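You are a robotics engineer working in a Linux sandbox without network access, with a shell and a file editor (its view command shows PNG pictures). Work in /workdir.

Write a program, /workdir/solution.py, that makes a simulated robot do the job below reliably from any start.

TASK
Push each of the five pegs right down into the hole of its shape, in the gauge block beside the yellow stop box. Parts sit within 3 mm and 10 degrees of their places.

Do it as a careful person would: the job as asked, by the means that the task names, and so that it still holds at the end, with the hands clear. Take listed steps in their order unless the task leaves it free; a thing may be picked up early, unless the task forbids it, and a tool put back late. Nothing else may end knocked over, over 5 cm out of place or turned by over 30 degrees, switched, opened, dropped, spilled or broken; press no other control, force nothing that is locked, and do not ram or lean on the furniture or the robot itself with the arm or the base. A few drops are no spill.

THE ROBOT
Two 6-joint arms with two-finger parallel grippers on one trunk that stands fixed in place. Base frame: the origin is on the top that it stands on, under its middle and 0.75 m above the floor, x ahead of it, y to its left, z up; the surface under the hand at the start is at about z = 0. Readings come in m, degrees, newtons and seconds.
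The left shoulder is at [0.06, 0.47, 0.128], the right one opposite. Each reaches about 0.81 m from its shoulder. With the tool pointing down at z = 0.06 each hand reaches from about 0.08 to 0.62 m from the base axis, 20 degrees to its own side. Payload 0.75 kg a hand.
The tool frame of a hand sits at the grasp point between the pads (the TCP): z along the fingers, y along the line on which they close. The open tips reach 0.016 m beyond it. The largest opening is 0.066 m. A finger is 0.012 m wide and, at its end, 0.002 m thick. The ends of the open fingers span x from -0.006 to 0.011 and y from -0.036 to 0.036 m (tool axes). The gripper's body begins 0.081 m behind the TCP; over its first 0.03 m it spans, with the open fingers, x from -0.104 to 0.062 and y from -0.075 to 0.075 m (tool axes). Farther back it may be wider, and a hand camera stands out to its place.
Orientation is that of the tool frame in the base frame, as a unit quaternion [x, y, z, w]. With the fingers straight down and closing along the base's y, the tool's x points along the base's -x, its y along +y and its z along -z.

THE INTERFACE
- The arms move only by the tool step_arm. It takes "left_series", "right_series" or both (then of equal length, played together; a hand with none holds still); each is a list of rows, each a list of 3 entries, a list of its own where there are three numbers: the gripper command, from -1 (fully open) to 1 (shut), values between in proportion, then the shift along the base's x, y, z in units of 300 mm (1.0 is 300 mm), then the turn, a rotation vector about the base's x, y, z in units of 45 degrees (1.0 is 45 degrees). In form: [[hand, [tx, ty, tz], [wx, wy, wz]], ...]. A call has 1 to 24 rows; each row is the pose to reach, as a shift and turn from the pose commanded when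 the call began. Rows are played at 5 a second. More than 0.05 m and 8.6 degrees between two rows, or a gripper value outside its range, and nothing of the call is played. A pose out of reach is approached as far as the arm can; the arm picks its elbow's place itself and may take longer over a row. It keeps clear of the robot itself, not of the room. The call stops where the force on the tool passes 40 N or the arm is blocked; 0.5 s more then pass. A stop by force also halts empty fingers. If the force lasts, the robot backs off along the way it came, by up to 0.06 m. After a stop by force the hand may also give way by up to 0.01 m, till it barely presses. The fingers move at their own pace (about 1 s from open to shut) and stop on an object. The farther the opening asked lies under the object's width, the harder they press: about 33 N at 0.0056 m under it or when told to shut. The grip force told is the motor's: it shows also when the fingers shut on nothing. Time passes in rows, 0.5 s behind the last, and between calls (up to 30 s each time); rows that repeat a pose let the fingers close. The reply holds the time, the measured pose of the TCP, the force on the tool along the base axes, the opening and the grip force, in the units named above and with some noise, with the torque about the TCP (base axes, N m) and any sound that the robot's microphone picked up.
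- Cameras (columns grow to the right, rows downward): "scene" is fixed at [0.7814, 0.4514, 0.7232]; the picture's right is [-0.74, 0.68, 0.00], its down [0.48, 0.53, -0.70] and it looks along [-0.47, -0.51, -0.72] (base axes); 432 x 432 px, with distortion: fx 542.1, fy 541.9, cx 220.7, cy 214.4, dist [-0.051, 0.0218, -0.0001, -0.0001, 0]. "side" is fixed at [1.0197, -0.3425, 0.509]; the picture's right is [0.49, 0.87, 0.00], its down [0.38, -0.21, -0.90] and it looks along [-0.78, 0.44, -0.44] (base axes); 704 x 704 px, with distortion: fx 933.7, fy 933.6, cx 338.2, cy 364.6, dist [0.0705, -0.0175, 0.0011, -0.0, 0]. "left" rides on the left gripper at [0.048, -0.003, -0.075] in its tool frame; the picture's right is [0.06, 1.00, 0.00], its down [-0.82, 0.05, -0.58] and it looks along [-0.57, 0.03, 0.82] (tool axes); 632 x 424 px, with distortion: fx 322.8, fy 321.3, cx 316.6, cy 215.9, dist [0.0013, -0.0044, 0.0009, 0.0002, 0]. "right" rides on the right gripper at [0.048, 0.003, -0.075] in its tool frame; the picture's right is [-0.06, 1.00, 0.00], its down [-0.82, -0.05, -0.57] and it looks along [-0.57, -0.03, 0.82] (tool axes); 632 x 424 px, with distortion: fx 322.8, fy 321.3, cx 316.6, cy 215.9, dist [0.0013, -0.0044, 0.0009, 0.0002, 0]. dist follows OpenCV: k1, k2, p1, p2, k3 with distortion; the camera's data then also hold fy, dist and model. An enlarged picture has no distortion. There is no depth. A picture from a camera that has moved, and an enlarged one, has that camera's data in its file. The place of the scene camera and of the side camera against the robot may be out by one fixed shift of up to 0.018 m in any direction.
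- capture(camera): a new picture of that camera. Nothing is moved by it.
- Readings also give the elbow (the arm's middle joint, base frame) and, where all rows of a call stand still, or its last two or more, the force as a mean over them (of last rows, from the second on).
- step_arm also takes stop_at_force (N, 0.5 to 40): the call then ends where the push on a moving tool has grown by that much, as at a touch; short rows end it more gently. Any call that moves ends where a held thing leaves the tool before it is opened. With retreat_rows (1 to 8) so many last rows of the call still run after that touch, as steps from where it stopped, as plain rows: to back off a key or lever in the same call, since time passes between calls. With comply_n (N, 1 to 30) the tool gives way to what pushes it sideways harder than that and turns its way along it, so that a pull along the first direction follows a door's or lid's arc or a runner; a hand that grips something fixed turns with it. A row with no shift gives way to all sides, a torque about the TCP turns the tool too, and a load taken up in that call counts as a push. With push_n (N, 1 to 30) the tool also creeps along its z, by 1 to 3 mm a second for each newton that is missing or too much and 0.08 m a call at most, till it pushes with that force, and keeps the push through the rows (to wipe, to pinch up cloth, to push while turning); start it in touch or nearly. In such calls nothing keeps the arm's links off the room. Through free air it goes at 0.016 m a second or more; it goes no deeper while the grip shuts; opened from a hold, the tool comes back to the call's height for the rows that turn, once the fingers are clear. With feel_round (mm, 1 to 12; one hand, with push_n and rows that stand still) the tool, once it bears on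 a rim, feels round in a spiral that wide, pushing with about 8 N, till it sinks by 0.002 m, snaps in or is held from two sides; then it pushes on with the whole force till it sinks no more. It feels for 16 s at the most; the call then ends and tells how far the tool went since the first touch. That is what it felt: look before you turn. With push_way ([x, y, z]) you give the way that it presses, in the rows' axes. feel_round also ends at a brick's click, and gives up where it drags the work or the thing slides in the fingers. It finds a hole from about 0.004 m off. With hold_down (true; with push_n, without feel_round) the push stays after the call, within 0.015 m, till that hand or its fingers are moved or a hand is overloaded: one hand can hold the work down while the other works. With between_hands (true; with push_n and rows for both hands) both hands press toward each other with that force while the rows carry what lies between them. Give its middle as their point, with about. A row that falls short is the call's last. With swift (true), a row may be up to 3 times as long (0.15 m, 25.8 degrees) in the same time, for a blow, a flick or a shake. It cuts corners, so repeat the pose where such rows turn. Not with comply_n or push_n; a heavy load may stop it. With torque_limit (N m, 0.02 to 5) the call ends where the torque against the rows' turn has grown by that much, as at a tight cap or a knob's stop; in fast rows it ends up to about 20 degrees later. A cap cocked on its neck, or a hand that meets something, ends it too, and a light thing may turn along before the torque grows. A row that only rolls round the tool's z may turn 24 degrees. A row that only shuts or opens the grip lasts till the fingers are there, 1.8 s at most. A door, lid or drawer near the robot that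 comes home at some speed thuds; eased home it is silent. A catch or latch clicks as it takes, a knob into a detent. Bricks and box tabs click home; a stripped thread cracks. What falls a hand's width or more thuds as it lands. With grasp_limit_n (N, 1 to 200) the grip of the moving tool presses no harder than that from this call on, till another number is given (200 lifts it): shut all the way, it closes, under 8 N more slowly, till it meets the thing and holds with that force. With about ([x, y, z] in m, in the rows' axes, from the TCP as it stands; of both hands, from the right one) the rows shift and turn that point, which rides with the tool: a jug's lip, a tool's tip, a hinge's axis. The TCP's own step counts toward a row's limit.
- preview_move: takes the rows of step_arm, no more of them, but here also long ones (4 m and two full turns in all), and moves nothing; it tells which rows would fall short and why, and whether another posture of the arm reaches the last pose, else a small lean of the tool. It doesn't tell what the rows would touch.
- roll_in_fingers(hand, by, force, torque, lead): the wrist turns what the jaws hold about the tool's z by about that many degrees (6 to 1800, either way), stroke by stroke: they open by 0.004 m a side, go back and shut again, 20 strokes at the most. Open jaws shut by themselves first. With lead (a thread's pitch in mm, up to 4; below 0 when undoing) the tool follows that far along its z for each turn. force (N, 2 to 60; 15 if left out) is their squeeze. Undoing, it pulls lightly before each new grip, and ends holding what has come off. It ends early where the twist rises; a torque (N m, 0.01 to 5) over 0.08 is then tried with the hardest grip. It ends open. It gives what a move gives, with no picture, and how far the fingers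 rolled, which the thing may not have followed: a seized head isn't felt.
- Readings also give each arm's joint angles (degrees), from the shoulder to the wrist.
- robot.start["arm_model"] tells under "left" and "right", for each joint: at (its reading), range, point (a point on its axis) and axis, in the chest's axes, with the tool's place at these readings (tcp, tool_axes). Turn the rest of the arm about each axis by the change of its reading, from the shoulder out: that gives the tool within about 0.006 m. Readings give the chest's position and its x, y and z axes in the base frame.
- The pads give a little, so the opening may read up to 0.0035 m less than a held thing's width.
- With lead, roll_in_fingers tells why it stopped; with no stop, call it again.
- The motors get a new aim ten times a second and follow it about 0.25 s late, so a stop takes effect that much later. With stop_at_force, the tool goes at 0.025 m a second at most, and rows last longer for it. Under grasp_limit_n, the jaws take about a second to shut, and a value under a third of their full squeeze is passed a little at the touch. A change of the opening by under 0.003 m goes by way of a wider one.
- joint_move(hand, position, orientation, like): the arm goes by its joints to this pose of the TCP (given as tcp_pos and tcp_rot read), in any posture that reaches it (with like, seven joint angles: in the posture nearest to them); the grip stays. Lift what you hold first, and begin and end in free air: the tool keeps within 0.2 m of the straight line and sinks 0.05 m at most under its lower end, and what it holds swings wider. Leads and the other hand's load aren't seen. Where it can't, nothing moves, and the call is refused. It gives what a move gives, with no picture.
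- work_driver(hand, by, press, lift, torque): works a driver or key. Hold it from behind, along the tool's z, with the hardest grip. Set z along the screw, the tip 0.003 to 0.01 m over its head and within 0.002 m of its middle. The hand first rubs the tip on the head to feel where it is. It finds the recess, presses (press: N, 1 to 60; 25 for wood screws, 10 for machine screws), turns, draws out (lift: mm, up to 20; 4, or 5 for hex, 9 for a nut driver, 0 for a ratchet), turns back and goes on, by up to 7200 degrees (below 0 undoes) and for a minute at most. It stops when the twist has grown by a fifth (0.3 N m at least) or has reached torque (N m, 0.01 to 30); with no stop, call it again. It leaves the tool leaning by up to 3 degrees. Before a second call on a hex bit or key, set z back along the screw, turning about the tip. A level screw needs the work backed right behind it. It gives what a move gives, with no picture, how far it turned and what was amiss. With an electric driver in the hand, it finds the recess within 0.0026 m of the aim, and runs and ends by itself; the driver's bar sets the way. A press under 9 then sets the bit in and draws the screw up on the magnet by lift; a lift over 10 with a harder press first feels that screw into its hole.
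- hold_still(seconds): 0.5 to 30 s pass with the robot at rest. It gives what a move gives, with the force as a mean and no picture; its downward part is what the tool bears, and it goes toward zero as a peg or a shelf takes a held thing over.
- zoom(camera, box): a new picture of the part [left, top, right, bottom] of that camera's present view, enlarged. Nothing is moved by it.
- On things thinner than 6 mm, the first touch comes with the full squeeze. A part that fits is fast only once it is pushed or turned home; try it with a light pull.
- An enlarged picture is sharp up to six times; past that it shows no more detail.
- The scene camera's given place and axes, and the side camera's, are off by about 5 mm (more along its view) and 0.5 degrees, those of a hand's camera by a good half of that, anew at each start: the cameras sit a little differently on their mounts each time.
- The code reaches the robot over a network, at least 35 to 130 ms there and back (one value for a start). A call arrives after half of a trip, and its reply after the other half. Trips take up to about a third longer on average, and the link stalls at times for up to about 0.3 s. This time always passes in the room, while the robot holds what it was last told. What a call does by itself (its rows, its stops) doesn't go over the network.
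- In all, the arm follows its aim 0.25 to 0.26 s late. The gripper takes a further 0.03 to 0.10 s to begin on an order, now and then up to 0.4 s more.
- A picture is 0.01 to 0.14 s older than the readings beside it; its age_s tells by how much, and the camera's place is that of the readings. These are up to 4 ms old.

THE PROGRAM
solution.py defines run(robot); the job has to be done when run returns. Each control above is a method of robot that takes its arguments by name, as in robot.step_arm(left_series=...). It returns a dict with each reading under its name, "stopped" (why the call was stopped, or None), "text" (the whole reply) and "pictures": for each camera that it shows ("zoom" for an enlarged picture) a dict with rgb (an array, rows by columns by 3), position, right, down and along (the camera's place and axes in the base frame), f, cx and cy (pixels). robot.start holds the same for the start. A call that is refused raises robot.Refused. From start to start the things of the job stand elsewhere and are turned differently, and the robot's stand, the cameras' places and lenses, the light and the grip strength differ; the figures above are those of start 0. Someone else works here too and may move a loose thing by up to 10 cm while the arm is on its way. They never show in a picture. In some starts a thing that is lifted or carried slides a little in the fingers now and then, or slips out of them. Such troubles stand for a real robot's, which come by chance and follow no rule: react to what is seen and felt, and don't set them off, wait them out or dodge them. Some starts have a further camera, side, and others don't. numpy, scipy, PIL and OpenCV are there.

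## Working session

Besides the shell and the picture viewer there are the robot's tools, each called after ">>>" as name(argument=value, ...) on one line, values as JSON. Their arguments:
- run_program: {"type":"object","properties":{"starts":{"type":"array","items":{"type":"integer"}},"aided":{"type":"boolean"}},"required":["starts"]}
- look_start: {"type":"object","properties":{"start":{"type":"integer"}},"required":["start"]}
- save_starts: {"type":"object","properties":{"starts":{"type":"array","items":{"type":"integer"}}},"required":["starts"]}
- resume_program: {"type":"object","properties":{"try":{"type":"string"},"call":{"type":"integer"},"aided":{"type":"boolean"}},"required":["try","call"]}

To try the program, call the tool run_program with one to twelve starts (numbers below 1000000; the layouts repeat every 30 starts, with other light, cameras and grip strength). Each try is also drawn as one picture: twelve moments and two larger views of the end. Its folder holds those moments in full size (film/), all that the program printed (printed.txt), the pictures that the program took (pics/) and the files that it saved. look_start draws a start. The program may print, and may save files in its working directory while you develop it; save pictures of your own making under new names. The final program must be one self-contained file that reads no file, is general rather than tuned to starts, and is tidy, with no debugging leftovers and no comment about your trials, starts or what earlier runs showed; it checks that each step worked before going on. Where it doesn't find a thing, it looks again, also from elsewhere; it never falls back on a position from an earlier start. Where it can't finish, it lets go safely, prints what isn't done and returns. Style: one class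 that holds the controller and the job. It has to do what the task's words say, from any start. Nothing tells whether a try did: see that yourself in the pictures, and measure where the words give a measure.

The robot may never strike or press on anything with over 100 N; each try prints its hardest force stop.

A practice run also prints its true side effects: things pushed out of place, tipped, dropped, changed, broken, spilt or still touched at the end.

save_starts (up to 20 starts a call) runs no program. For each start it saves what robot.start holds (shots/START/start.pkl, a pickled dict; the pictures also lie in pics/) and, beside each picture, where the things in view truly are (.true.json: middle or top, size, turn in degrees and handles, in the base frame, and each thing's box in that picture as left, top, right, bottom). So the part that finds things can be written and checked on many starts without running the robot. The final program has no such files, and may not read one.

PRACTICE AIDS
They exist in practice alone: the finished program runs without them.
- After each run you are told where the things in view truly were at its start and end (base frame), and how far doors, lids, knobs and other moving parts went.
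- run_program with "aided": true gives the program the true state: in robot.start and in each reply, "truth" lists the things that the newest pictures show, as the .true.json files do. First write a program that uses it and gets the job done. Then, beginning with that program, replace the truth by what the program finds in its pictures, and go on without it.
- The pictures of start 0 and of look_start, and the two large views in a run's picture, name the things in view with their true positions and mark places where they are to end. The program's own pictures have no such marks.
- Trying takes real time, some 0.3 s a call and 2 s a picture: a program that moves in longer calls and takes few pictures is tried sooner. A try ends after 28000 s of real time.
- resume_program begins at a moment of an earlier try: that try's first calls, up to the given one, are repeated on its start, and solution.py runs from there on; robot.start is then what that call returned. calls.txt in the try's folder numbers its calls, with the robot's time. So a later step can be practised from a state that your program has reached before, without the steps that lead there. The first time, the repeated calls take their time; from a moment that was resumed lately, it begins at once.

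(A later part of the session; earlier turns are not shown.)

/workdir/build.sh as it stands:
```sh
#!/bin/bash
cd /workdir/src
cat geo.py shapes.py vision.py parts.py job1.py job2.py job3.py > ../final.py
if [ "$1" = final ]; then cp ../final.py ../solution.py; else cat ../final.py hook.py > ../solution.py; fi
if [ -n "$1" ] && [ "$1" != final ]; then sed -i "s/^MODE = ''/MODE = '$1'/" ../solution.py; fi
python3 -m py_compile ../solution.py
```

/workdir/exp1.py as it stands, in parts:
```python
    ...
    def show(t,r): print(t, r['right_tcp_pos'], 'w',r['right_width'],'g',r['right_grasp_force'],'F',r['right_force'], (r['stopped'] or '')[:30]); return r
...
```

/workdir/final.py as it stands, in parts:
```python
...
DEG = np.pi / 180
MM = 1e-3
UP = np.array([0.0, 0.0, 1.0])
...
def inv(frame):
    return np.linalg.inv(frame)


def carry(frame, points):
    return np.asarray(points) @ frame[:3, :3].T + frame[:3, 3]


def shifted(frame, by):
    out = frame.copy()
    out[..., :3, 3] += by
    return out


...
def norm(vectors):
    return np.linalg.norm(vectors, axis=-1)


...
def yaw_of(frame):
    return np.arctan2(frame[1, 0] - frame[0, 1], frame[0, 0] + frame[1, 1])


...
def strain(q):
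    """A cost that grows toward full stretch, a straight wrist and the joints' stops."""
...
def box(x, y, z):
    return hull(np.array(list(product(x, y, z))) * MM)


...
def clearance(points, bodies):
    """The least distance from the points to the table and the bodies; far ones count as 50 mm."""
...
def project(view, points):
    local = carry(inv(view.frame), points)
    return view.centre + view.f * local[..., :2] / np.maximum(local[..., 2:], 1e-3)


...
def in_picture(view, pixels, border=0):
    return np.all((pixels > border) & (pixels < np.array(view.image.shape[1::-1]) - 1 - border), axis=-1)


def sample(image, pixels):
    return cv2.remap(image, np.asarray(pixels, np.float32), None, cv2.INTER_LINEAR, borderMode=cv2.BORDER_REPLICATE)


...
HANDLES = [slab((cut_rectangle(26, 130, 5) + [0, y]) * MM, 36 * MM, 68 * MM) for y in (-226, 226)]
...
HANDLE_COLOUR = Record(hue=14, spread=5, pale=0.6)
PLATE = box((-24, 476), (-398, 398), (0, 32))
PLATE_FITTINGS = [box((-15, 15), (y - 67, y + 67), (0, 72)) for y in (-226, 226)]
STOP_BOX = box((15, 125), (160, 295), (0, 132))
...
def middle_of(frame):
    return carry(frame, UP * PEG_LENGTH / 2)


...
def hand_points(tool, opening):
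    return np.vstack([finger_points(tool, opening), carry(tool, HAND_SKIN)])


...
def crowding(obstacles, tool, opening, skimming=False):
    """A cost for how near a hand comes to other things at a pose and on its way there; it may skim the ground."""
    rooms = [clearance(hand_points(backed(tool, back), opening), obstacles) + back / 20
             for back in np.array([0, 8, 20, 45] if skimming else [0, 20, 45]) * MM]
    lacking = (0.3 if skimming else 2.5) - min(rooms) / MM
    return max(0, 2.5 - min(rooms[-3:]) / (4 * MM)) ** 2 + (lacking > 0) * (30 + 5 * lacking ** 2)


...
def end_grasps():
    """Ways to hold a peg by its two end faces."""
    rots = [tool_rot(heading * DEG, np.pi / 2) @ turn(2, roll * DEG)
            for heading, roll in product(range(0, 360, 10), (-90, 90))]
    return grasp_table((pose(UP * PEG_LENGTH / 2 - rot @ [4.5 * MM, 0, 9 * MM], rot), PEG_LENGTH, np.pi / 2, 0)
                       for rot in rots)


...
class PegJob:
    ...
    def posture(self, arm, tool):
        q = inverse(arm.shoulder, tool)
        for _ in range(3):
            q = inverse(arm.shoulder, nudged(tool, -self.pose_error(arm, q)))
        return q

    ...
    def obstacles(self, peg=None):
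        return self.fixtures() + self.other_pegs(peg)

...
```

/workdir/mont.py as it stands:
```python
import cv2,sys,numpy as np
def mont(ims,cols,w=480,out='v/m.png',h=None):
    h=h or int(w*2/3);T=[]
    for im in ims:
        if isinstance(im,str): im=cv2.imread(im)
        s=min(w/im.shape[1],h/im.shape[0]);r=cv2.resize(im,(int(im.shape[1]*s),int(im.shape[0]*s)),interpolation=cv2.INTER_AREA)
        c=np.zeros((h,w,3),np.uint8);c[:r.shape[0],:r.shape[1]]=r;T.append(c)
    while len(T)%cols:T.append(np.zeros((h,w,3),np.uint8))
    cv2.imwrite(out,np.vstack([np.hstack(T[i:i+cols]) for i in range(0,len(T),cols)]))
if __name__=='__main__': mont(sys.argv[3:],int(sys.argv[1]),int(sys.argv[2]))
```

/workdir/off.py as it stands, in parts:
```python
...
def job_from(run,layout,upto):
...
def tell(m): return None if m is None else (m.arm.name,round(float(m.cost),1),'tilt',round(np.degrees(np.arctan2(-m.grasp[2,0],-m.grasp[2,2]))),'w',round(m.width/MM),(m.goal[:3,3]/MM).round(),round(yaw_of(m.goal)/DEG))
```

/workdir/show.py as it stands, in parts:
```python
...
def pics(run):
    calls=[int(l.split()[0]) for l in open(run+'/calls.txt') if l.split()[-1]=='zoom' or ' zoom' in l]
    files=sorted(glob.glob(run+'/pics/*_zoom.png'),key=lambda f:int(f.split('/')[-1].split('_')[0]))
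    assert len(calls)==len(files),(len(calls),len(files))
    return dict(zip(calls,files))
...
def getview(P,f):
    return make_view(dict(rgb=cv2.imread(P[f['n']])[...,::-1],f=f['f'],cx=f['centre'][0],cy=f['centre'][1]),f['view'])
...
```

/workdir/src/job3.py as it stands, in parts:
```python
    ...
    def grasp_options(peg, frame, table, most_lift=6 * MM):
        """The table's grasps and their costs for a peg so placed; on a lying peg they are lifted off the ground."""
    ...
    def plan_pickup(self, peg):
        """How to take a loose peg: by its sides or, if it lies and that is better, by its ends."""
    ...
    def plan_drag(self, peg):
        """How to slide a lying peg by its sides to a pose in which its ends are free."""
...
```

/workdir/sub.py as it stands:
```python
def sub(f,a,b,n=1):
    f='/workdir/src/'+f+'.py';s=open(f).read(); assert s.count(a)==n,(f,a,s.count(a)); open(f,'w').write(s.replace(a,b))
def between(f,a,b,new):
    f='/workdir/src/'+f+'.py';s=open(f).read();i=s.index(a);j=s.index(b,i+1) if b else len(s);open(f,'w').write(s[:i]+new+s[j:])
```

```bash
cd /workdir && ls runs | tail -8 && cat runs/014_start62/printed.txt && grep -v '^    \(loc\|joint\)\|^   mv' runs/014_start62/dev.txt | cut -c1-170 | tail -150
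```

```text
011_start88
012_start88
013_start28
013_start58
014_start58
014_start61
014_start62
014_start64
Trouble: the flat peg slipped out of the fingers
Trouble: no hand can take the flat peg
Trouble: no hand can take the flat peg
Trouble: the half-round peg slipped out of the fingers
Trouble: the hexagonal peg slipped out of the fingers
Trouble: the hexagonal peg may have been moved
Trouble: the square peg slipped out of the fingers
Trouble: the triangular peg slipped out of the fingers
Trouble: no hand can take the flat peg
Trouble: the flat peg may have been moved
Trouble: no hand can take the flat peg
Trouble: the flat peg may have been moved
Trouble: no hand can take the flat peg
Trouble: no hand can take the flat peg
Not pushed right down: the flat peg(s).
depths [18.3, 16.7, 18.5, 18.3, 0.0] calls 632 clock 1406.9
 PLAN triangular left direct cost 0.3 tilt 20 w 25 [548. 168.  44.] 0.2s
 TAKE 378 triangular left cost 0.3 w 25 lean 0 tool z [0.25, -0.23, -0.94] [212. -62.  28.]
 GRIP 389 w 23.5
 > deliver 391 775.3 left
 PLAN triangular left direct cost 0.2 tilt 20 w 24 [548. 168.  44.] 0.0s
 DROP 393 triangular [370.  33. 133.]
 TROUBLE 395 the triangular peg slipped out of the fingers
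 > retreat 395 782.8 left
 > retreat 395 782.8 right
 > survey 395 782.8
 FOUND 402 triangular (array([342.,  32.,   8.]), 90)
 SEAT 403 square scene True 17.2
 SEAT 404 hexagonal scene True 18.0
 SEAT 405 half-round scene True 18.7
 FOUND 406 flat (array([369., -48.,   5.]), 91)
 > fetch 406 789.0 triangular
 > inspect 406 789.0 triangular
 PLAN triangular none
 > drag 410 810.1 triangular 
 TAKE 410 triangular left cost 3.4 w 22 lean 90 tool z [-0.18, -0.04, -0.98] [316.  26.   8.]
 GRIP 424 w 27.3
 > let_go 425 863.1 left
 > survey 429 870.6
 FOUND 433 triangular (array([331.,  51.,   8.]), 90)
 SEAT 434 square scene True 17.3
 SEAT 435 hexagonal scene True 18.0
 SEAT 436 half-round scene True 18.0
 FOUND 437 flat (array([ 364., -103.,    5.]), 90)
 > fetch 437 875.7 triangular
 > inspect 437 875.7 triangular
 PLAN triangular none
 TAKE 440 triangular left cost 20.3 w 55 lean 90 tool z [0.17, -0.02, -0.99] [327.  24.   9.]
 GRIP 455 w 53.8
 > deliver 457 930.9 left
 > hand_over 457 930.9 left
 PLAN triangular right staged cost 6.0 tilt 15 w 28 [410. -10.  32.] 12.9s
 TAKE 459 triangular right cost 6.0 w 28 lean 21 tool z [0.06, 0.58, -0.81] [294.  -7. 139.]
 GRIP 471 w 27.4
 > deliver 475 978.4 right
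 PLAN triangular right staged cost 5.2 tilt 16 w 27 [410. -10.  32.] 12.1s
 > stand 476 978.4 right
 > let_go 480 998.5 right
 > survey 484 1005.3
 FOUND 489 triangular (array([412.,  -7.,  32.]), 0)
 SEAT 490 square scene True 17.3
 SEAT 491 hexagonal scene True 18.0
 SEAT 492 half-round scene True 18.7
 FOUND 493 flat (array([ 363., -103.,    5.]), 89)
 > fetch 493 1011.8 triangular
 PLAN triangular left direct cost 0.2 tilt 20 w 25 [548. 168.  44.] 0.1s
 TAKE 493 triangular left cost 0.2 w 25 lean 0 tool z [0.22, -0.27, -0.94] [412.  -7.  60.]
 GRIP 506 w 23.6
 > deliver 508 1043.0 left
 PLAN triangular left direct cost 0.1 tilt 20 w 24 [548. 168.  44.] 0.0s
 > insert 509 1043.0 left
  TIP [-1.1  1.3 46.5  0.9 -0.5  0.1] held [ 0.1  0.1 -0.  -0.4  0.2 -0.6]
  TIP [-1.5  0.3 12.5 -0.2  0.7 -0.3] held [ 0.2  0.  -0.3 -0.   0.1 -0.3]
  TIP [-0.  -0.8  2.4 -0.3  0.7 -0.2] held [ 0.4 -0.1 -0.3  0.2  0.2 -0.1]
  TIP [-0.1 -0.1 -4.7 -0.6  1.1  0.2] held [ 0.5 -0.6 -0.2  0.8  0.8 -0.8]
 > push_home 528 1069.8 left side
  TIP [ -0.3  -0.3 -17.9  -0.8   0.5  -0.2] held [ 0.5 -0.6 -0.5  0.8  0.4 -0.9]
 > let_go 531 1075.6 left
 > survey 535 1085.5
 SEAT 539 triangular scene True 15.2
 SEAT 540 triangular side True 18.3
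 SEAT 541 square scene True 13.7
 SEAT 542 square side True 18.2
 SEAT 543 hexagonal scene True 18.5
 SEAT 544 half-round scene True 18.1
 FOUND 545 flat (array([370., -48.,   5.]), 92)
 > fetch 545 1089.8 flat
 > inspect 545 1089.8 flat
 PLAN flat none
 TROUBLE 548 no hand can take the flat peg
 > retreat 548 1107.2 left
 > retreat 548 1107.2 right
 > survey 548 1107.2
 SEAT 552 triangular scene True 16.9
 SEAT 553 square scene True 14.1
 SEAT 554 square side True 18.1
 SEAT 555 hexagonal scene True 18.7
 SEAT 556 half-round scene True 18.1
 FOUND 557 flat (array([361., -53.,  37.]), 90)
 > fetch 557 1140.8 flat
 > inspect 557 1140.8 flat
 PLAN flat none
 TAKE 564 flat right cost 21.0 w 55 lean 90 tool z [0.24, -0.02, -0.97] [359. -81.  37.]
 GRIP 566 w 65.8
 TROUBLE 566 the flat peg may have been moved
 > retreat 566 1188.5 left
 > retreat 566 1188.5 right
 > survey 567 1191.1
 SEAT 571 triangular scene True 16.8
 SEAT 572 square scene True 17.0
 SEAT 573 hexagonal scene True 19.0
 SEAT 574 half-round scene True 17.4
 FOUND 575 flat (array([370., -48.,   5.]), 91)
 > fetch 575 1195.9 flat
 > inspect 575 1195.9 flat
 PLAN flat none
 TROUBLE 578 no hand can take the flat peg
 > retreat 578 1211.3 left
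 > retreat 578 1211.3 right
 > survey 578 1211.3
 SEAT 582 triangular scene True 15.5
 SEAT 583 triangular side True 18.2
 SEAT 584 square scene True 16.8
 SEAT 585 hexagonal scene True 18.5
 SEAT 586 half-round scene True 18.3
 FOUND 587 flat (array([361., -53.,  38.]), 91)
 > fetch 587 1245.3 flat
 > inspect 587 1245.3 flat
 PLAN flat none
 TAKE 594 flat right cost 21.7 w 55 lean 91 tool z [0.24, -0.02, -0.97] [359. -81.  37.]
 GRIP 597 w 65.8
 TROUBLE 597 the flat peg may have been moved
 > retreat 597 1296.1 left
 > retreat 597 1296.1 right
 > survey 598 1298.5
 SEAT 603 triangular scene True 15.5
 SEAT 604 triangular side True 18.2
 SEAT 605 square scene True 16.8
 SEAT 606 hexagonal scene True 18.5
 SEAT 607 half-round scene True 18.3
 FOUND 608 flat (array([ 364., -103.,    5.]), 90)
 > fetch 608 1306.0 flat
 > inspect 608 1306.0 flat
 PLAN flat none
 TROUBLE 611 no hand can take the flat peg
 > retreat 611 1322.1 left
 > retreat 611 1322.1 right
 > survey 611 1322.1
 SEAT 615 triangular scene True 15.5
 SEAT 616 triangular side True 18.2
 SEAT 617 square scene True 16.8
 SEAT 618 hexagonal scene True 18.5
 SEAT 619 half-round scene True 17.4
 FOUND 620 flat (array([ 363., -103.,    5.]), 90)
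 > fetch 620 1356.4 flat
 > inspect 620 1356.4 flat
 PLAN flat none
 TROUBLE 623 no hand can take the flat peg
 > retreat 623 1372.0 left
 > retreat 623 1372.0 right
 > survey 624 1403.3
 SEAT 628 triangular scene True 15.5
 SEAT 629 triangular side True 18.3
 SEAT 630 square scene True 16.7
 SEAT 631 hexagonal scene True 18.5
 SEAT 632 half-round scene True 18.3
```

```bash
cd /workdir && ls runs/014_start62 runs/014_start62/film | head -50; cat show.py; grep -n "inspect" -A6 runs/014_start62/dev.txt | tail -30 | cut -c1-160
```

```text
runs/014_start62:
calls.txt
dev.txt
film
film.png
fits.pkl
moves.pkl
pics
printed.txt
solution.py

runs/014_start62/film:
00_0s.png
01_49s.png
02_76s.png
03_159s.png
04_223s.png
05_287s.png
06_408s.png
07_557s.png
08_767s.png
09_1068s.png
10_1202s.png
11_1413s.png
"""show.py RUN cols w n1 n2 ... : zoom pictures of these calls with the last fits drawn"""
import sys
from dev import *
def pics(run):
    calls=[int(l.split()[0]) for l in open(run+'/calls.txt') if l.split()[-1]=='zoom' or ' zoom' in l]
    files=sorted(glob.glob(run+'/pics/*_zoom.png'),key=lambda f:int(f.split('/')[-1].split('_')[0]))
    assert len(calls)==len(files),(len(calls),len(files))
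    return dict(zip(calls,files))
SH={'block':BLOCK,'rack':RACK,'handles':HANDLE_MARKS,**{n:k.shape for n,k in KINDS.items()}}
def getview(P,f):
    return make_view(dict(rgb=cv2.imread(P[f['n']])[...,::-1],f=f['f'],cx=f['centre'][0],cy=f['centre'][1]),f['view'])
def blk(f): return [Record(frame=a,shape=Record(faces=b)) for a,b in f['blockers']]
def shown(run,n,k=2,plain=False):
    P=pics(run);F=[f for f in pickle.load(open(run+'/fits.pkl','rb')) if f['n']==n and f['name'] in SH]
    if not F or plain: return cv2.resize(cv2.imread(P[n]),None,fx=k,fy=k,interpolation=cv2.INTER_CUBIC)
    last={f['name']:f for f in F};v=getview(P,F[-1])
    return draw(v,[(Record(shape=SH[n_],frame=v.frame@inv(f['view'])@f['frame']),[Record(frame=v.frame@inv(f['view'])@b.frame,shape=b.shape) for b in blk(f)]) for n_,f in last.items()],k)
if __name__=='__main__':
    run=glob.glob('runs/'+sys.argv[1]+'*')[0] if not sys.argv[1].startswith('runs') else sys.argv[1]
    mont([shown(run,abs(int(n)),plain=int(n)<0) for n in sys.argv[4:]],int(sys.argv[2]),int(sys.argv[3]))
970-   mv 577 r miss [ 0.9  1.1  0.5  0.  -0.3 -0.1] q [ 33.   6. 105.  17.  56. -54.] w65.8 
971-    loc 578 flat e0.77 c0.96 n183 [-4.7  0.4 -0.9 -1.4  7.2  0.9] 1.3s
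972-    loc 576 flat e0.64 c0.82 n178 [-1.2 -0.2  1.2 -1.3  7.1  0.4] 0.3s
973- PLAN flat none
974- TROUBLE 578 no hand can take the flat peg
975- > retreat 578 1211.3 left
--
1001: > inspect 587 1245.3 flat
1002-   mv 589 r miss [ 1.  -0.2  0.4  0.   0.3  0. ] q [ 46.   7. 104.   7.  52. -21.] w65.8 
1003-    loc 590 flat e0.61 c0.73 n179 [ -9.7 -19.2 -11.4   0.2   4.3   1.3] 1.2s
1004-   mv 591 r miss [-0.5 -1.3  1.7 -0.1  0.2 -0.1] q [ -8. -15.  99.  -0.  95.  -7.] w65.8 
1005-   mv 592 l miss [ 0.2 -1.   0.4  0.1  0.1  0.1] q [-51.  40.  63. -15.  61.  47.] w65.6 
1006-    loc 593 flat e0.43 c0.54 n182 [  5.1  26.7 -13.7  -1.3   0.9   1.9] 1.3s
1007-   mv 594 l miss [-3.   1.4  3.1 -0.  -0.7 -0. ] q [  8. -15. 100.  -0.  95.   8.] w65.6 
--
1041: > inspect 608 1306.0 flat
1042-   mv 610 r miss [-1.6  0.4 -0.7  0.1 -0.1  0. ] q [ 33.   6. 106.  17.  56. -54.] w65.8 
1043-    loc 611 flat e0.78 c0.97 n183 [-3.5  0.7 -0.2  0.4  7.5  0.8] 1.3s
1044-    loc 609 flat e0.66 c0.83 n178 [-0.7 -0.2  2.1  0.4  7.4  0.4] 0.3s
1045- PLAN flat none
1046- TROUBLE 611 no hand can take the flat peg
1047- > retreat 611 1322.1 left
--
1073: > inspect 620 1356.4 flat
1074-   mv 622 r miss [-1.2  0.7  2.4  0.1 -0.1 -0. ] q [ 46.  10. 106.   7.  46. -22.] w65.8 
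1075-    loc 623 flat e0.86 c0.99 n181 [-2.4  1.   0.2 -0.9  0.  -0.1] 1.3s
1076-    loc 621 flat e0.65 c0.84 n178 [-0.4 -0.1  1.5 -1.   0.1 -0.3] 0.3s
1077- PLAN flat none
1078- TROUBLE 623 no hand can take the flat peg
1079- > retreat 623 1372.0 left
```

```bash
cd /workdir && python3 show.py 014_start62 2 600 -623 -621 -611 -593
```

```text
(no output)
```

View /workdir/v/m.png

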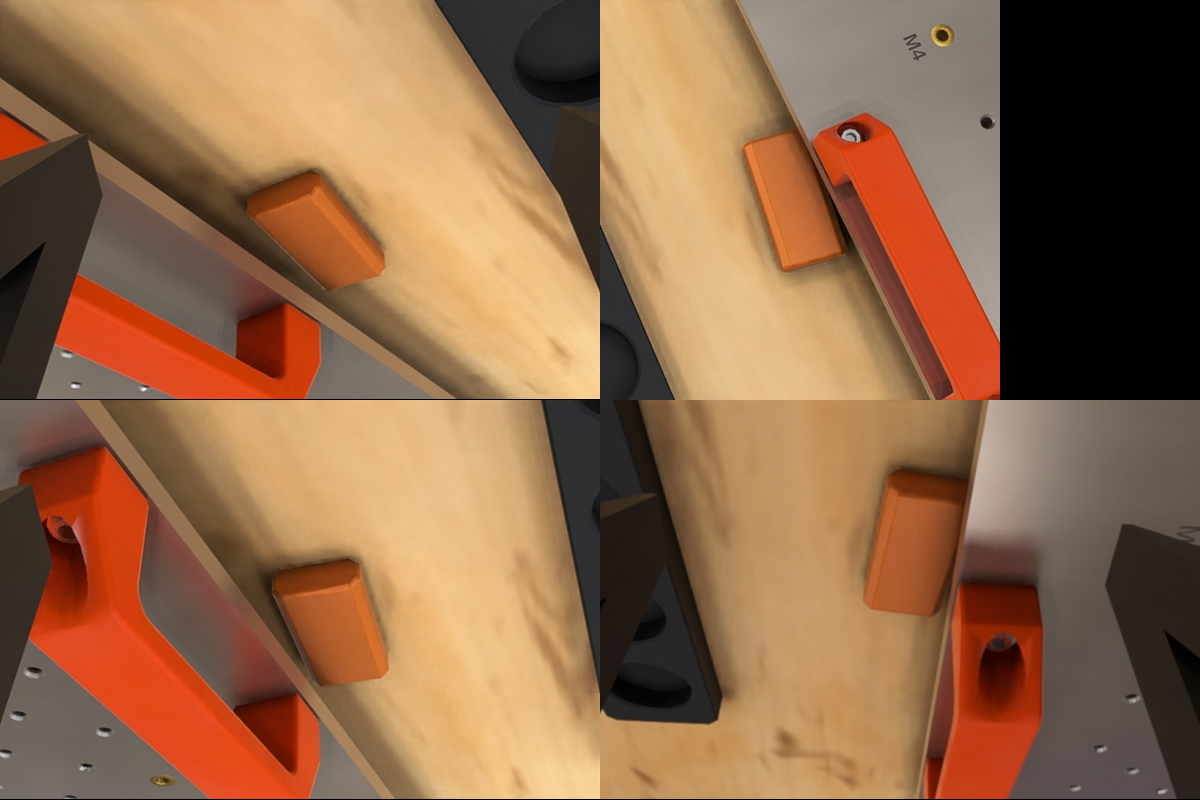

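```bash
cd /workdir && cat off.py dev.py | head -120; cat shots/2/pics/*scene.true.json | head -c 3000
```

```text
import pickle,sys,time
exec(open('/workdir/final.py').read())
np.set_printoptions(precision=1,suppress=True,linewidth=200)
def fake(layout):
    return Record(start=pickle.load(open(f'/workdir/shots/{layout}/start.pkl','rb')),Refused=ValueError)
def job_from(run,layout,upto):
    j=PegJob(fake(layout));F=[f for f in pickle.load(open(f'/workdir/runs/{run}/fits.pkl','rb')) if f['n']<=upto]
    b=[f for f in F if f['name']=='block'][1]['frame'];j.block.frame=pose([*b[:2,3],BLOCK_TOP],turn(2,yaw_of(b)))
    j.plate.frame=[f for f in F if f['name']=='handles'][-1]['frame'];j.rack.frame=[f for f in F if f['name']=='rack'][-1]['frame']
    n0=[f for f in F if f['name']=='rack'][-1]['n']
    for p in j.pegs:
        c=[f for f in F if f['name']==p.name and f['n']>n0]
        p.frame=c[0]['frame'] if c else None
    j.overview=make_view(j.pictures['scene'],j.fixed[0].frame)
    for a in j.arms:a.q=a.rest
    return j
def tell(m): return None if m is None else (m.arm.name,round(float(m.cost),1),'tilt',round(np.degrees(np.arctan2(-m.grasp[2,0],-m.grasp[2,2]))),'w',round(m.width/MM),(m.goal[:3,3]/MM).round(),round(yaw_of(m.goal)/DEG))
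import pickle,glob,json,time,sys

for _f in ('geo','shapes','vision','parts'): exec(compile(open(f'/workdir/src/{_f}.py').read(),_f,'exec'))
from mont import mont
from rect import truth
np.set_printoptions(precision=2,suppress=True,linewidth=200)
def dv(m,d,z=None,t=None): return np.r_[m*MM,m*MM,(m if z is None else z)*MM,(d if t is None else t)*DEG,(d if t is None else t)*DEG,d*DEG]
def draw(view,items,k=2):
    im=cv2.resize((view.image[...,::-1]*255).astype(np.uint8),None,fx=k,fy=k,interpolation=cv2.INTER_CUBIC)
    for b,bl in items:
        s=visible_edges(view,b.shape,b.frame,bl)
        if not len(s.points):continue
        o,t=edge_offsets(view,s,1.2)
        for p,tt in zip(s.pixels,t): cv2.circle(im,tuple((((p+.5)*k-.5)*16).astype(int).tolist()),16,(0,255,0) if tt>.4 else (255,0,255),-1,cv2.LINE_AA,4)
    return im
def blockbody(T):
    b=T['gauge block'];return Record(shape=BLOCK,colour=None,frame=pose(b['centre'][:2]+[BLOCK_TOP],turn(2,b['yaw']*DEG)))
def pegbody(T,n):
    b=T[n+' peg'];k=KINDS[n];off={'triangular':60,'hexagonal':30}.get(n,0)
    c=np.array(b['centre']);R=turn(2,(b['yaw']+off)*DEG)
    d={'triangular':-4.2,'half-round':-4}.get(n,0)*MM
    if n=='triangular': c=c-turn(2,b['yaw']*DEG)[:,0]*d
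    else: c=c+R[:,0]*d
    return Record(name=n,shape=k.shape,colour=k.colour,frame=pose([c[0],c[1],b['foot_top_z'][0]],R))
def fmt(g): return np.r_[g[:3]/MM,g[3:]/DEG]
{"time_s": 0.0, "things": [{"name": "gauge block", "centre": [0.57, 0.088, 0.044], "size": [0.23, 0.056, 0.024], "yaw": -88.0, "tilt": 0, "foot_top_z": [0.032, 0.056], "box": [80, 179, 129, 269]}, {"name": "triangular peg", "centre": [0.227, -0.052, 0.028], "size": [0.025, 0.029, 0.055], "yaw": -11.0, "tilt": 0, "foot_top_z": [0.0, 0.055], "box": [242, 194, 253, 210]}, {"name": "square peg", "centre": [0.22, 0.088, 0.028], "size": [0.02, 0.02, 0.055], "yaw": -9.0, "tilt": 0, "foot_top_z": [0.0, 0.055], "box": [233, 249, 245, 264]}, {"name": "hexagonal peg", "centre": [0.224, -0.17, 0.028], "size": [0.023, 0.027, 0.055], "yaw": -68.0, "tilt": 0, "foot_top_z": [0.0, 0.055], "box": [253, 156, 265, 173]}, {"name": "half-round peg", "centre": [0.229, 0.014, 0.028], "size": [0.02, 0.028, 0.055], "yaw": 38.0, "tilt": 0, "foot_top_z": [0.0, 0.055], "box": [238, 219, 248, 235]}, {"name": "flat peg", "centre": [0.28, -0.05, 0.032], "size": [0.028, 0.012, 0.055], "yaw": -90.0, "tilt": 0, "foot_top_z": [0.004, 0.059], "box": [226, 192, 232, 209]}, {"name": "yellow box stop release knob", "centre": [0.463, 0.319, 0.124], "handles": [[0.463, 0.319, 0.124]], "moves": "turns", "axis": [0.0, 0.0, -1.0], "pivot": [0.463, 0.319, 0.1], "now": -0.0, "shut_open": [0.0, 40.0], "box": [97, 315, 115, 334]}, {"name": "peg rack", "centre": [0.28, -0.05, 0.007], "size": [0.26, 0.05, 0.014], "yaw": -90.0, "tilt": 0, "foot_top_z": [0.0, 0.014], "box": [207, 158, 248, 252]}, {"name": "hex key", "centre": [0.245, 0.19, 0.003], "size": [0.095, 0.036, 0.005], "yaw": -86.0, "tilt": 0, "foot_top_z": [0.0, 0.005], "handles": [[0.229, 0.198,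 0.003]]}, {"name": "green practice cube", "centre": [0.243, 0.297, 0.018], "size": [0.03, 0.03, 0.03], "yaw": -88.0, "tilt": 0, "foot_top_z": [0.003, 0.033]}, {"name": "yellow stop box", "centre": [0.463, 0.326, 0.073], "size": [0.089, 0.072, 0.081], "yaw": -89.0, "tilt": 0, "foot_top_z": [0.032, 0.113], "box": [90, 305, 136, 346]}, {"name": "black practice cube", "centre": [0.281, 0.335, 0.018], "size": [0.03, 0.03, 0.03], "yaw": -89.0, "tilt": 0, "foot_top_z": [0.003, 0.033], "box": [182, 343, 198, 360]}, {"name": "blue practice cube", "centre": [0.243, 0.335, 0.018], "size": [0.03, 0.03, 0.03], "yaw": -90.0, "tilt": 0, "foot_top_z": [0.003, 0.033], "box": [197, 346, 211, 364]}, {"name": "cube tray", "centre": [0.262, 0.335, 0.008], "size": [0.122, 0.084, 0.016], "yaw": -90.0, "tilt": 0, "foot_top_z": [0.0, 0.016], "box": [174, 322, 213, 384]}, {"name": "yellow practice cube", "centre": [0.281, 0.373, 0.018], "size": [0.03, 0.03, 0.03], "yaw": -91.0, "tilt": 0, "foot_top_z": [0.003, 0.033], "box": [178, 359, 194, 376]}, {"name": "red practice cube", "centre": [0.243, 0.373, 0.018], "size": [0.03, 0.03, 0.03], "yaw": -92.0, "tilt": 0, "foot_top_z": [0.003, 0.033], "box": [193, 363, 209, 381]}]}
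```

```bash
cd /workdir && cat > t30.py <<'E'
from off import *
import show
from mont import mont
run='runs/014_start62'
F=pickle.load(open(run+'/fits.pkl','rb'));P=show.pics(run)
j=job_from('014_start62',2,630)
out=[]
for n in (623,621,611,593):
    f=[f for f in F if f['n']==n][-1]; v=show.getview(P,f)
    ref=[f for f in F if f['n']==621][-1]['frame']
    im=(v.image[...,::-1]*255).astype(np.uint8).copy(); im=cv2.resize(im,None,fx=2,fy=2)
    # shift the view so that the peg matches
    v.frame=shifted(v.frame, middle_of(ref)-middle_of(f['frame']))
    def line(a,b,c):
        p=project(v,carry(j.plate.frame,np.linspace(a,b,40)*MM))*2+.5
        cv2.polylines(im,[p.astype(np.int32)],False,c,1,cv2.LINE_AA)
    line([-24,-398,32],[-24,398,32],(0,255,0))
    for h in HANDLES:
        c=h.corners[len(h.corners)//2:]/MM
        for a,b in zip(c,np.roll(c,1,0)): line(a,b,(255,0,0))
    out.append(im)
    print(carry(inv(j.plate.frame),carry(ref,[[0,0,0],[0,0,.055]]))/MM)
mont(out,2,600)
E
python3 t30.py
```

```text
[[ -25.9  -201.83    6.7 ]
 [ -19.31 -147.23    6.2 ]]
[[ -25.9  -201.83    6.7 ]
 [ -19.31 -147.23    6.2 ]]
[[ -25.9  -201.83    6.7 ]
 [ -19.31 -147.23    6.2 ]]
[[ -25.9  -201.83    6.7 ]
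 [ -19.31 -147.23    6.2 ]]
```

View /workdir/v/m.png

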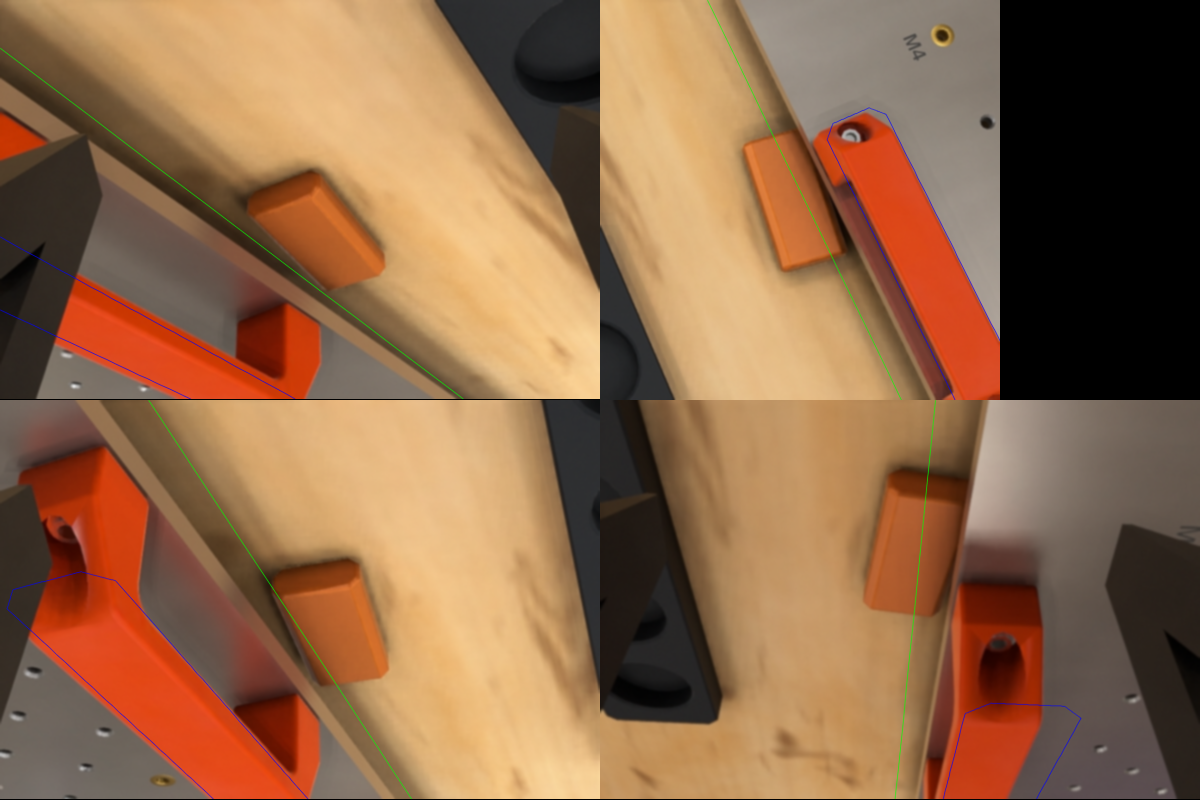

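```bash
cd /workdir && cat > t31.py <<'E'
from off import *
import show,glob
for run in sorted(glob.glob('runs/009*')+glob.glob('runs/010*')+glob.glob('runs/014*')):
    F=pickle.load(open(run+'/fits.pkl','rb'));P=show.pics(run)
    H=[f for f in F if f['name']=='handles']
    if not H: continue
    f=H[0]; v=show.getview(P,f); out=[]
    for lo,hi in ((-390,-300),(-150,-10),(10,150)):
        xs=np.arange(-32,4,1.); ys=np.arange(lo,hi,2.)
        g=np.stack(np.meshgrid(xs,ys,[32.],indexing='ij'),-1)[:,:,0]*MM
        px=project(v,carry(f['frame'],g)); ok=in_picture(v,px).all(0)
        if ok.sum()<5: out.append(None); continue
        c=sample(v.image,px)[:,ok]; d=np.median(norm(c[2:]-c[:-2]),1)
        out.append(xs[1:-1][d.argmax()])
    print(run,out,(f['frame'][:3,3]/MM).round(),round(yaw_of(f['frame'])/DEG,1))
E
python3 t31.py
```

```text
runs/009_start30 [np.float64(-13.0), np.float64(-26.0), np.float64(-14.0)] [392. 140.  -0.] 1.9
runs/009_start36 [np.float64(-25.0), np.float64(-12.0), np.float64(-13.0)] [405. 117.  -0.] 3.5
runs/009_start37 [np.float64(-12.0), np.float64(-13.0), np.float64(-12.0)] [388. 128.  -0.] 2.7
runs/009_start46 [np.float64(-12.0), np.float64(-13.0), np.float64(-25.0)] [380.  90.  -0.] 4.4
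runs/009_start50 [np.float64(-13.0), np.float64(-12.0), np.float64(-25.0)] [387. 110.  -0.] -1.8
runs/009_start58 [np.float64(-12.0), np.float64(-12.0), np.float64(-13.0)] [383. 129.  -0.] 1.7
runs/010_start40 [np.float64(-12.0), np.float64(-12.0), np.float64(-12.0)] [384. 149.  -0.] -0.4
runs/010_start41 [np.float64(-12.0), np.float64(-12.0), np.float64(-12.0)] [408.  99.  -1.] 5.6
runs/010_start59 [np.float64(-12.0), np.float64(-13.0), np.float64(-27.0)] [384. 168.   0.] -1.9
runs/010_start67 [np.float64(-12.0), np.float64(-12.0), np.float64(-12.0)] [406. 123.  -0.] 2.4
runs/010_start80 [np.float64(-12.0), np.float64(-12.0), np.float64(-12.0)] [388. 115.  -0.] -1.1
runs/010_start88 [np.float64(-12.0), np.float64(-13.0), np.float64(-25.0)] [388. 128.  -0.] 1.4
runs/014_start58 [np.float64(-12.0), np.float64(-12.0), np.float64(-13.0)] [383. 129.  -0.] 1.6
runs/014_start61 [np.float64(-12.0), np.float64(-12.0), np.float64(-12.0)] [350. 157.  -0.] -0.7
runs/014_start62 [np.float64(-12.0), np.float64(-12.0), np.float64(-12.0)] [384.  99.  -0.] 1.4
runs/014_start64 [np.float64(-12.0), np.float64(-12.0), np.float64(-13.0)] [398. 114.  -0.] 0.8
```

```bash
cd /workdir && cp -r src src_v3 && python3 - <<'E'
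from sub import *
sub('parts',"PLATE = box((-24, 476), (-398, 398), (0, 32))","PLATE = box((-14, 466), (-398, 398), (0, 32))")
sub('parts',"PLATE_FITTINGS = [box((-15, 15),","PLATE_FITTINGS = [box((-13, 13),")
E
./build.sh && cat > t32.py <<'E'
from off import *
run='runs/014_start62'
F=pickle.load(open(run+'/fits.pkl','rb'))
j=job_from('014_start62',2,630)
for p in j.pegs[:4]: p.frame=shifted(j.block.frame@p.kind.hole,-UP*.018)
peg=j.pegs[4]; ref=[f for f in F if f['n']==621][-1]['frame']
for dx in (0,5,10,15):
    peg.frame=shifted(ref,[dx*MM,0,0]); t=time.time()
    m=j.plan_pickup(peg); d=j.plan_drag(peg)
    print(dx, tell(m), m and (m.start@m.grasp)[:3,2], tell(d), time.time()-t)
E
python3 t32.py
```

```text
0 None None None 23.635173797607422
5 None None None 20.861706733703613
10 None None None 22.565584659576416
15 None None None 24.68398952484131
```

```bash
cd /workdir && cat > t32.py <<'E'
from off import *
run='runs/014_start62'
F=pickle.load(open(run+'/fits.pkl','rb'))
j=job_from('014_start62',2,630)
for p in j.pegs[:4]: p.frame=shifted(j.block.frame@p.kind.hole,-UP*.018)
peg=j.pegs[4]; ref=[f for f in F if f['n']==621][-1]['frame']
peg.frame=ref
print(ref.round(3), j.rack.frame.round(3))
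g=j.grasp_options(peg,ref,end_grasps()); ob=j.obstacles(peg)
for k in np.argsort(g.costs)[:22]:
    tool=ref@g.frames[k]
    print(k,round(g.costs[k],1),(tool[:3,2]*100).round(),(tool[:3,0]*100).round(),[round(float(strain(j.posture(a,tool))),1) for a in j.arms], round(crowding(ob,tool,.066,True),1),[round(clearance(hand_points(tool,.066),[b])/MM,1) for b in ob[:7]])
E
python3 t32.py
```

```text
[[ 1.  -0.   0.1  0.4]
 [-0.1 -0.   1.  -0.1]
 [-0.  -1.  -0.   0. ]
 [ 0.   0.   0.   1. ]] [[-0.  -1.  -0.   0.3]
 [ 1.  -0.  -0.  -0.1]
 [ 0.  -0.   1.   0. ]
 [ 0.   0.   0.   1. ]]
19 0.0 [  -2.   -1. -100.] [-100.   10.    2.] [inf, 0.1] 374.5 [np.float64(0.9), np.float64(0.9), np.float64(0.9), np.float64(-6.8), np.float64(0.9), np.float64(-7.8), np.float64(0.9)]
18 0.0 [  -2.   -1. -100.] [100. -10.  -2.] [inf, 0.5] 336.4 [np.float64(0.9), np.float64(0.9), np.float64(0.9), np.float64(-7.1), np.float64(0.9), np.float64(-7.3), np.float64(0.9)]
16 0.1 [ 15.  -2. -99.] [98. -9. 15.] [inf, 0.4] 143.4 [np.float64(0.9), np.float64(0.9), np.float64(0.9), np.float64(-4.3), np.float64(0.9), np.float64(0.9), np.float64(0.9)]
17 0.1 [ 15.  -2. -99.] [-98.   9. -15.] [inf, 0.1] 122.8 [np.float64(0.9), np.float64(0.9), np.float64(0.9), np.float64(-3.8), np.float64(0.9), np.float64(0.9), np.float64(0.9)]
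21 0.1 [-20.   1. -98.] [-98.  10.  20.] [inf, 0.1] 895.8 [np.float64(0.9), np.float64(0.9), np.float64(0.9), np.float64(-9.4), np.float64(0.9), np.float64(-12.6), np.float64(0.9)]
20 0.1 [-20.   1. -98.] [ 98. -10. -20.] [inf, 0.6] 903.2 [np.float64(0.9), np.float64(0.9), np.float64(0.9), np.float64(-9.4), np.float64(0.9), np.float64(-12.7), np.float64(0.9)]
14 0.4 [ 32.  -4. -95.] [94. -9. 32.] [7.4, 0.4] 77.9 [np.float64(0.9), np.float64(0.9), np.float64(0.9), np.float64(-2.6), np.float64(0.9), np.float64(0.9), np.float64(0.9)]
15 0.4 [ 32.  -4. -95.] [-94.   9. -32.] [12.5, 0.2] 77.9 [np.float64(0.9), np.float64(0.9), np.float64(0.9), np.float64(-2.6), np.float64(0.9), np.float64(0.9), np.float64(0.9)]
23 0.5 [-36.   3. -93.] [-93.   9.  36.] [inf, 0.1] 939.1 [np.float64(0.9), np.float64(0.9), np.float64(0.9), np.float64(-11.6), np.float64(0.9), np.float64(-12.9), np.float64(0.9)]
22 0.5 [-36.   3. -93.] [ 93.  -9. -36.] [inf, 0.6] 937.0 [np.float64(0.9), np.float64(0.9), np.float64(0.9), np.float64(-11.6), np.float64(0.9), np.float64(-12.9), np.float64(0.9)]
12 0.9 [ 48.  -5. -88.] [87. -8. 48.] [0.5, 0.4] 94.2 [np.float64(0.9), np.float64(0.9), np.float64(0.9), np.float64(-3.1), np.float64(0.9), np.float64(0.9), np.float64(0.9)]
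13 0.9 [ 48.  -5. -88.] [-87.   8. -48.] [0.4, 0.4] 94.2 [np.float64(0.9), np.float64(0.9), np.float64(0.9), np.float64(-3.1), np.float64(0.9), np.float64(0.9), np.float64(0.9)]
25 1.1 [-52.   4. -85.] [-85.   9.  52.] [inf, 0.1] 980.5 [np.float64(0.9), np.float64(0.9), np.float64(0.9), np.float64(-13.3), np.float64(0.9), np.float64(-12.7), np.float64(0.9)]
24 1.1 [-52.   4. -85.] [ 85.  -9. -52.] [inf, 0.6] 998.5 [np.float64(0.9), np.float64(0.9), np.float64(0.9), np.float64(-13.4), np.float64(0.9), np.float64(-13.0), np.float64(0.9)]
11 1.7 [ 62.  -7. -78.] [-78.   7. -62.] [0.4, 0.5] 104.5 [np.float64(0.9), np.float64(0.9), np.float64(0.9), np.float64(-3.5), np.float64(0.9), np.float64(0.9), np.float64(0.9)]
10 1.7 [ 62.  -7. -78.] [78. -7. 62.] [0.4, 0.4] 104.5 [np.float64(0.9), np.float64(0.9), np.float64(0.9), np.float64(-3.5), np.float64(0.9), np.float64(0.9), np.float64(0.9)]
26 1.9 [-66.   6. -75.] [ 75.  -8. -66.] [inf, 3.1] 1379.1 [np.float64(0.9), np.float64(0.9), np.float64(0.9), np.float64(-15.9), np.float64(0.9), np.float64(-12.7), np.float64(0.9)]
27 1.9 [-66.   6. -75.] [-75.   8.  66.] [inf, 5.8] 1379.1 [np.float64(0.9), np.float64(0.9), np.float64(0.9), np.float64(-15.9), np.float64(0.9), np.float64(-12.8), np.float64(0.9)]
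8 2.6 [ 75.  -8. -66.] [66. -6. 75.] [0.5, 0.4] 116.1 [np.float64(-3.7), np.float64(-3.7), np.float64(-3.7), np.float64(-3.7), np.float64(-3.7), np.float64(-3.7), np.float64(-3.7)]
9 2.6 [ 75.  -8. -66.] [-66.   6. -75.] [0.5, 0.8] 106.3 [np.float64(0.9), np.float64(0.9), np.float64(0.9), np.float64(-3.5), np.float64(0.9), np.float64(0.9), np.float64(0.9)]
28 2.9 [-78.   7. -62.] [ 62.  -7. -78.] [inf, inf] 1383.5 [np.float64(0.9), np.float64(0.9), np.float64(0.9), np.float64(-15.9), np.float64(0.9), np.float64(-12.9), np.float64(0.9)]
29 2.9 [-78.   7. -62.] [-62.   7.  78.] [inf, inf] 1384.6 [np.float64(-10.9), np.float64(-10.9), np.float64(-10.9), np.float64(-15.9), np.float64(-10.9), np.float64(-12.7), np.float64(-10.9)]
```

```bash
cd /workdir && python3 - <<'E'
from sub import *
sub('parts',"PLATE = box((-14, 466), (-398, 398), (0, 32))","PLATE = box((-14, 466), (-398, 398), (22, 32))")
sub('parts',"(y - 67, y + 67), (0, 72))","(y - 67, y + 67), (22, 72))")
E
./build.sh && cat >> t32.py <<'E'
for dx in (0,5,10,15):
    peg.frame=shifted(ref,[dx*MM,0,0]); t=time.time()
    m=j.plan_pickup(peg); d=j.plan_drag(peg)
    print(dx, tell(m), m and (m.start@m.grasp)[:3,2], tell(d), time.time()-t)
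E
python3 t32.py | tail -4
```

```text
0 ('left', 25.1, 'tilt', 120, 'w', 55, array([ 363., -103.,    7.]), -4) [ 0.7 -0.1 -0.7] None 23.655580520629883
5 ('left', 29.8, 'tilt', 120, 'w', 55, array([ 368., -103.,    7.]), -4) [ 0.7 -0.1 -0.7] None 22.142859935760498
10 None None None 21.95705795288086
15 None None None 23.401798725128174
```

```bash
cd /workdir && grep -n "hexagonal peg may" -B32 -A28 runs/014_start62/dev.txt | cut -c1-150; grep -h Trouble runs/0{08,09,10}*/printed.txt | sort | uniq -c
```

```text
290-    loc 187 hexag e0.92 c1.00 n104 [-0.  -0.   0.   0.   0.   0.1] 0.2s
291- PLAN hexagonal left direct cost 0.1 tilt 30 w 22 [551.  80.  44.] 0.0s
292-   mv 188 l miss [-0.3  0.9 -7.7  0.5  0.3 -0.1] q [-60.  56.  33. -10.  46.  22.] w22.7 
293- DROP 188 hexagonal [ 369. -151.  156.]
294- TROUBLE 190 the hexagonal peg slipped out of the fingers
295- > retreat 190 376.2 left
296- > retreat 190 376.2 right
297- > survey 190 376.2
298-   mv 192 l miss [-3.3 -2.2  9.7 -0.  -2.3 -0.1] q [  7. -17.  99.  -0.  95.   7.] w65.8 
299-    loc 193 block e0.90 c0.72 n441 [ 1.2  0.7 -2.6  0.9 -0.1  0.4] 0.7s
300-    loc 194 rack e0.98 c0.68 n188 [ 0.  0. -0. -0.  0.  0.] 0.9s
301-    loc 195 trian e0.90 c0.52 n111 [-0. -0.  0.  0. -0.  0.] 0.5s
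302- FOUND 195 triangular (array([212., -62.,   0.]), 0)
303-    loc 196 squar e0.89 c0.55 n111 [-0.1  0.  -0.   0.   0.1  0.4] 0.6s
304- FOUND 196 square (array([200.,  80.,   0.]), 0)
305-    loc 197 hexag e0.73 c0.72 n124 [-26.4  -5.7 -75.   11.6   8.2  10.9] 0.6s
306-    loc 197 hexag e0.39 c0.28 n162 [-19.3 -17.2 -62.8 -77.8  21.1   6. ] 0.9s
307-    loc 197 hexag e0.54 c0.41 n135 [   1.     7.6 -100.7  -21.9   -9.5  127.5] 1.0s
308- FOUND 197 hexagonal (array([ 350., -167.,   32.]), 1)
309-    loc 198 block e0.83 c0.74 n351 [ 1.4  0.7 -2.7  1.2  0.   0.4] 0.6s
310-    loc 198 half- e0.86 c1.00 n106 [ 0.3  0.6  0.2 -0.1  0.1 -0.1] 0.4s
311- SEAT 198 half-round scene True 18.3
312-    loc 199 flat e0.34 c0.36 n123 [-14.7 -14.1  27.1 -56.5  85.5 -76. ] 0.7s
313-    loc 199 flat e0.67 c0.83 n179 [-14.6 -59.3  32.6  -8.2   5.4 179.1] 1.2s
314-    loc 199 flat e0.70 c0.78 n165 [  -6.7  -54.8    0.1   26.9   17.6 -176.9] 2.4s
315- FOUND 199 flat (array([ 356., -108.,   38.]), 95)
316- > fetch 199 383.5 hexagonal
317- PLAN hexagonal left direct cost 4.7 tilt 40 w 23 [551.  80.  44.] 0.1s
318- TAKE 199 hexagonal left cost 4.7 w 23 lean 1 tool z [0.29, -0.57, -0.76] [ 349. -167.   59.]
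319-   mv 201 l miss [ 2.3  1.5  1.1 -0.2 -0.2  0.1] q [-64.  49.  47.   1.  42.   2.] w65.8 
320-    loc 202 hexag e0.83 c1.00 n86 [  5.2   0.2 -32.5   0.1   0.9  -0.4] 0.4s
321- GRIP 202 w 65.8
322: TROUBLE 202 the hexagonal peg may have been moved
323- > retreat 202 402.1 left
324- > retreat 202 402.1 right
325- > survey 202 402.1
326-   mv 204 l miss [-2.1 -0.5  8.4 -0.1 -1.8 -0.1] q [  8. -16.  99.  -0.  95.   8.] w65.8 
327-    loc 205 block e0.89 c0.72 n441 [ 1.2  0.7 -2.6  0.9 -0.1  0.3] 0.7s
328-    loc 206 rack e0.98 c0.68 n188 [-0.  0.  0.  0. -0. -0.] 1.0s
329-    loc 207 trian e0.91 c0.52 n111 [ 0.  -0.   0.  -0.  -0.  -0.4] 0.5s
330- FOUND 207 triangular (array([212., -62.,   0.]), 0)
331-    loc 208 squar e0.89 c0.55 n111 [ 0.1 -0.  -0.  -0.  -0.1 -0.9] 0.7s
332- FOUND 208 square (array([201.,  80.,   0.]), 0)
333-    loc 209 hexag e0.83 c0.72 n125 [  6.1   1.1 -31.9   0.2   0.5 -59.1] 0.7s
334- FOUND 209 hexagonal (array([ 356., -166.,   -0.]), 0)
335-    loc 210 block e0.83 c0.74 n351 [ 1.4  0.7 -2.6  1.1  0.   0.4] 0.6s
336-    loc 210 half- e0.86 c1.00 n106 [ 0.3  0.6 -0.1 -0.1  0.1 -0.1] 0.4s
337- SEAT 210 half-round scene True 18.3
338-    loc 211 flat e0.32 c0.39 n128 [  1.8  38.5 -37.8  80.5  64.5  68.3] 0.8s
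339-    loc 211 flat e0.76 c0.78 n178 [ 14.7  59.1 -32.7  -4.1   8.8 179.7] 1.3s
340- FOUND 211 flat (array([370., -49.,   5.]), 89)
341- > fetch 211 409.6 hexagonal
342- PLAN hexagonal right staged cost 4.3 tilt 30 w 23 [410. -10.  32.] 28.2s
343- TAKE 211 hexagonal right cost 4.3 w 23 lean 0 tool z [0.5, -0.03, -0.87] [ 356. -166.   27.]
344-   mv 212 r miss [-1.3  0.3  0.   0.4  0.1 -0.3] q [ 59.  19.  97. -32.  55.  75.] w65.2 
345-    loc 213 hexag e0.84 c1.00 n152 [ 1.5 -2.1 -1.2 -0.4  0.6 -3.3] 0.5s
346-   mv 214 r miss [ 0.3  0.1  0.  -0.3  0.3  0. ] q [ 57.  25.  96. -34.  53.  79.] w39.5 
347-    loc 215 hexag e0.83 c1.00 n148 [-0.7  0.2  0.7  0.1 -0.1  3.3] 0.4s
348-   mv 216 r miss [-0.   0.3 -5.1 -0.7  0.4 -0. ] q [ 57.  25.  98. -35.  50.  76.] w39.5 
349-   mv 217 r miss [ 0.2  0.5 -3.1 -0.3  0.3  0.1] q [ 57.  24.  98. -35.  49.  76.] w39.5 
350-   mv 218 r miss [-0.  -0.7 -2.5 -0.5  0.3 -0. ] q [ 57.  24.  98. -35.  50.  76.] w39.5 
     10 Trouble: no arm can bring the triangular peg to its hole
      1 Trouble: the fingers missed the half-round peg
      6 Trouble: the fingers missed the triangular peg
      7 Trouble: the half-round peg is not where it was
      1 Trouble: the left arm was stopped: stopped in row 10 (left hand): the force on the tool passed its limit at 40 N (the readings are from after the stop); the commanded pose is now the measured one
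      1 Trouble: the left arm was stopped: stopped in row 10 (left hand): the held thing left the tool; the commanded pose is now the measured one
      1 Trouble: the left arm was stopped: stopped in row 3 (left hand): the held thing left the tool; the commanded pose is now the measured one
      2 Trouble: the left hand does not get to its place
      1 Trouble: the right arm was stopped: stopped in row 5 (right hand): the held thing left the tool; the commanded pose is now the measured one
      1 Trouble: the right arm was stopped: stopped in row 6 (right hand): the held thing left the tool; the commanded pose is now the measured one
      4 Trouble: the triangular peg is not seen in the hand
```

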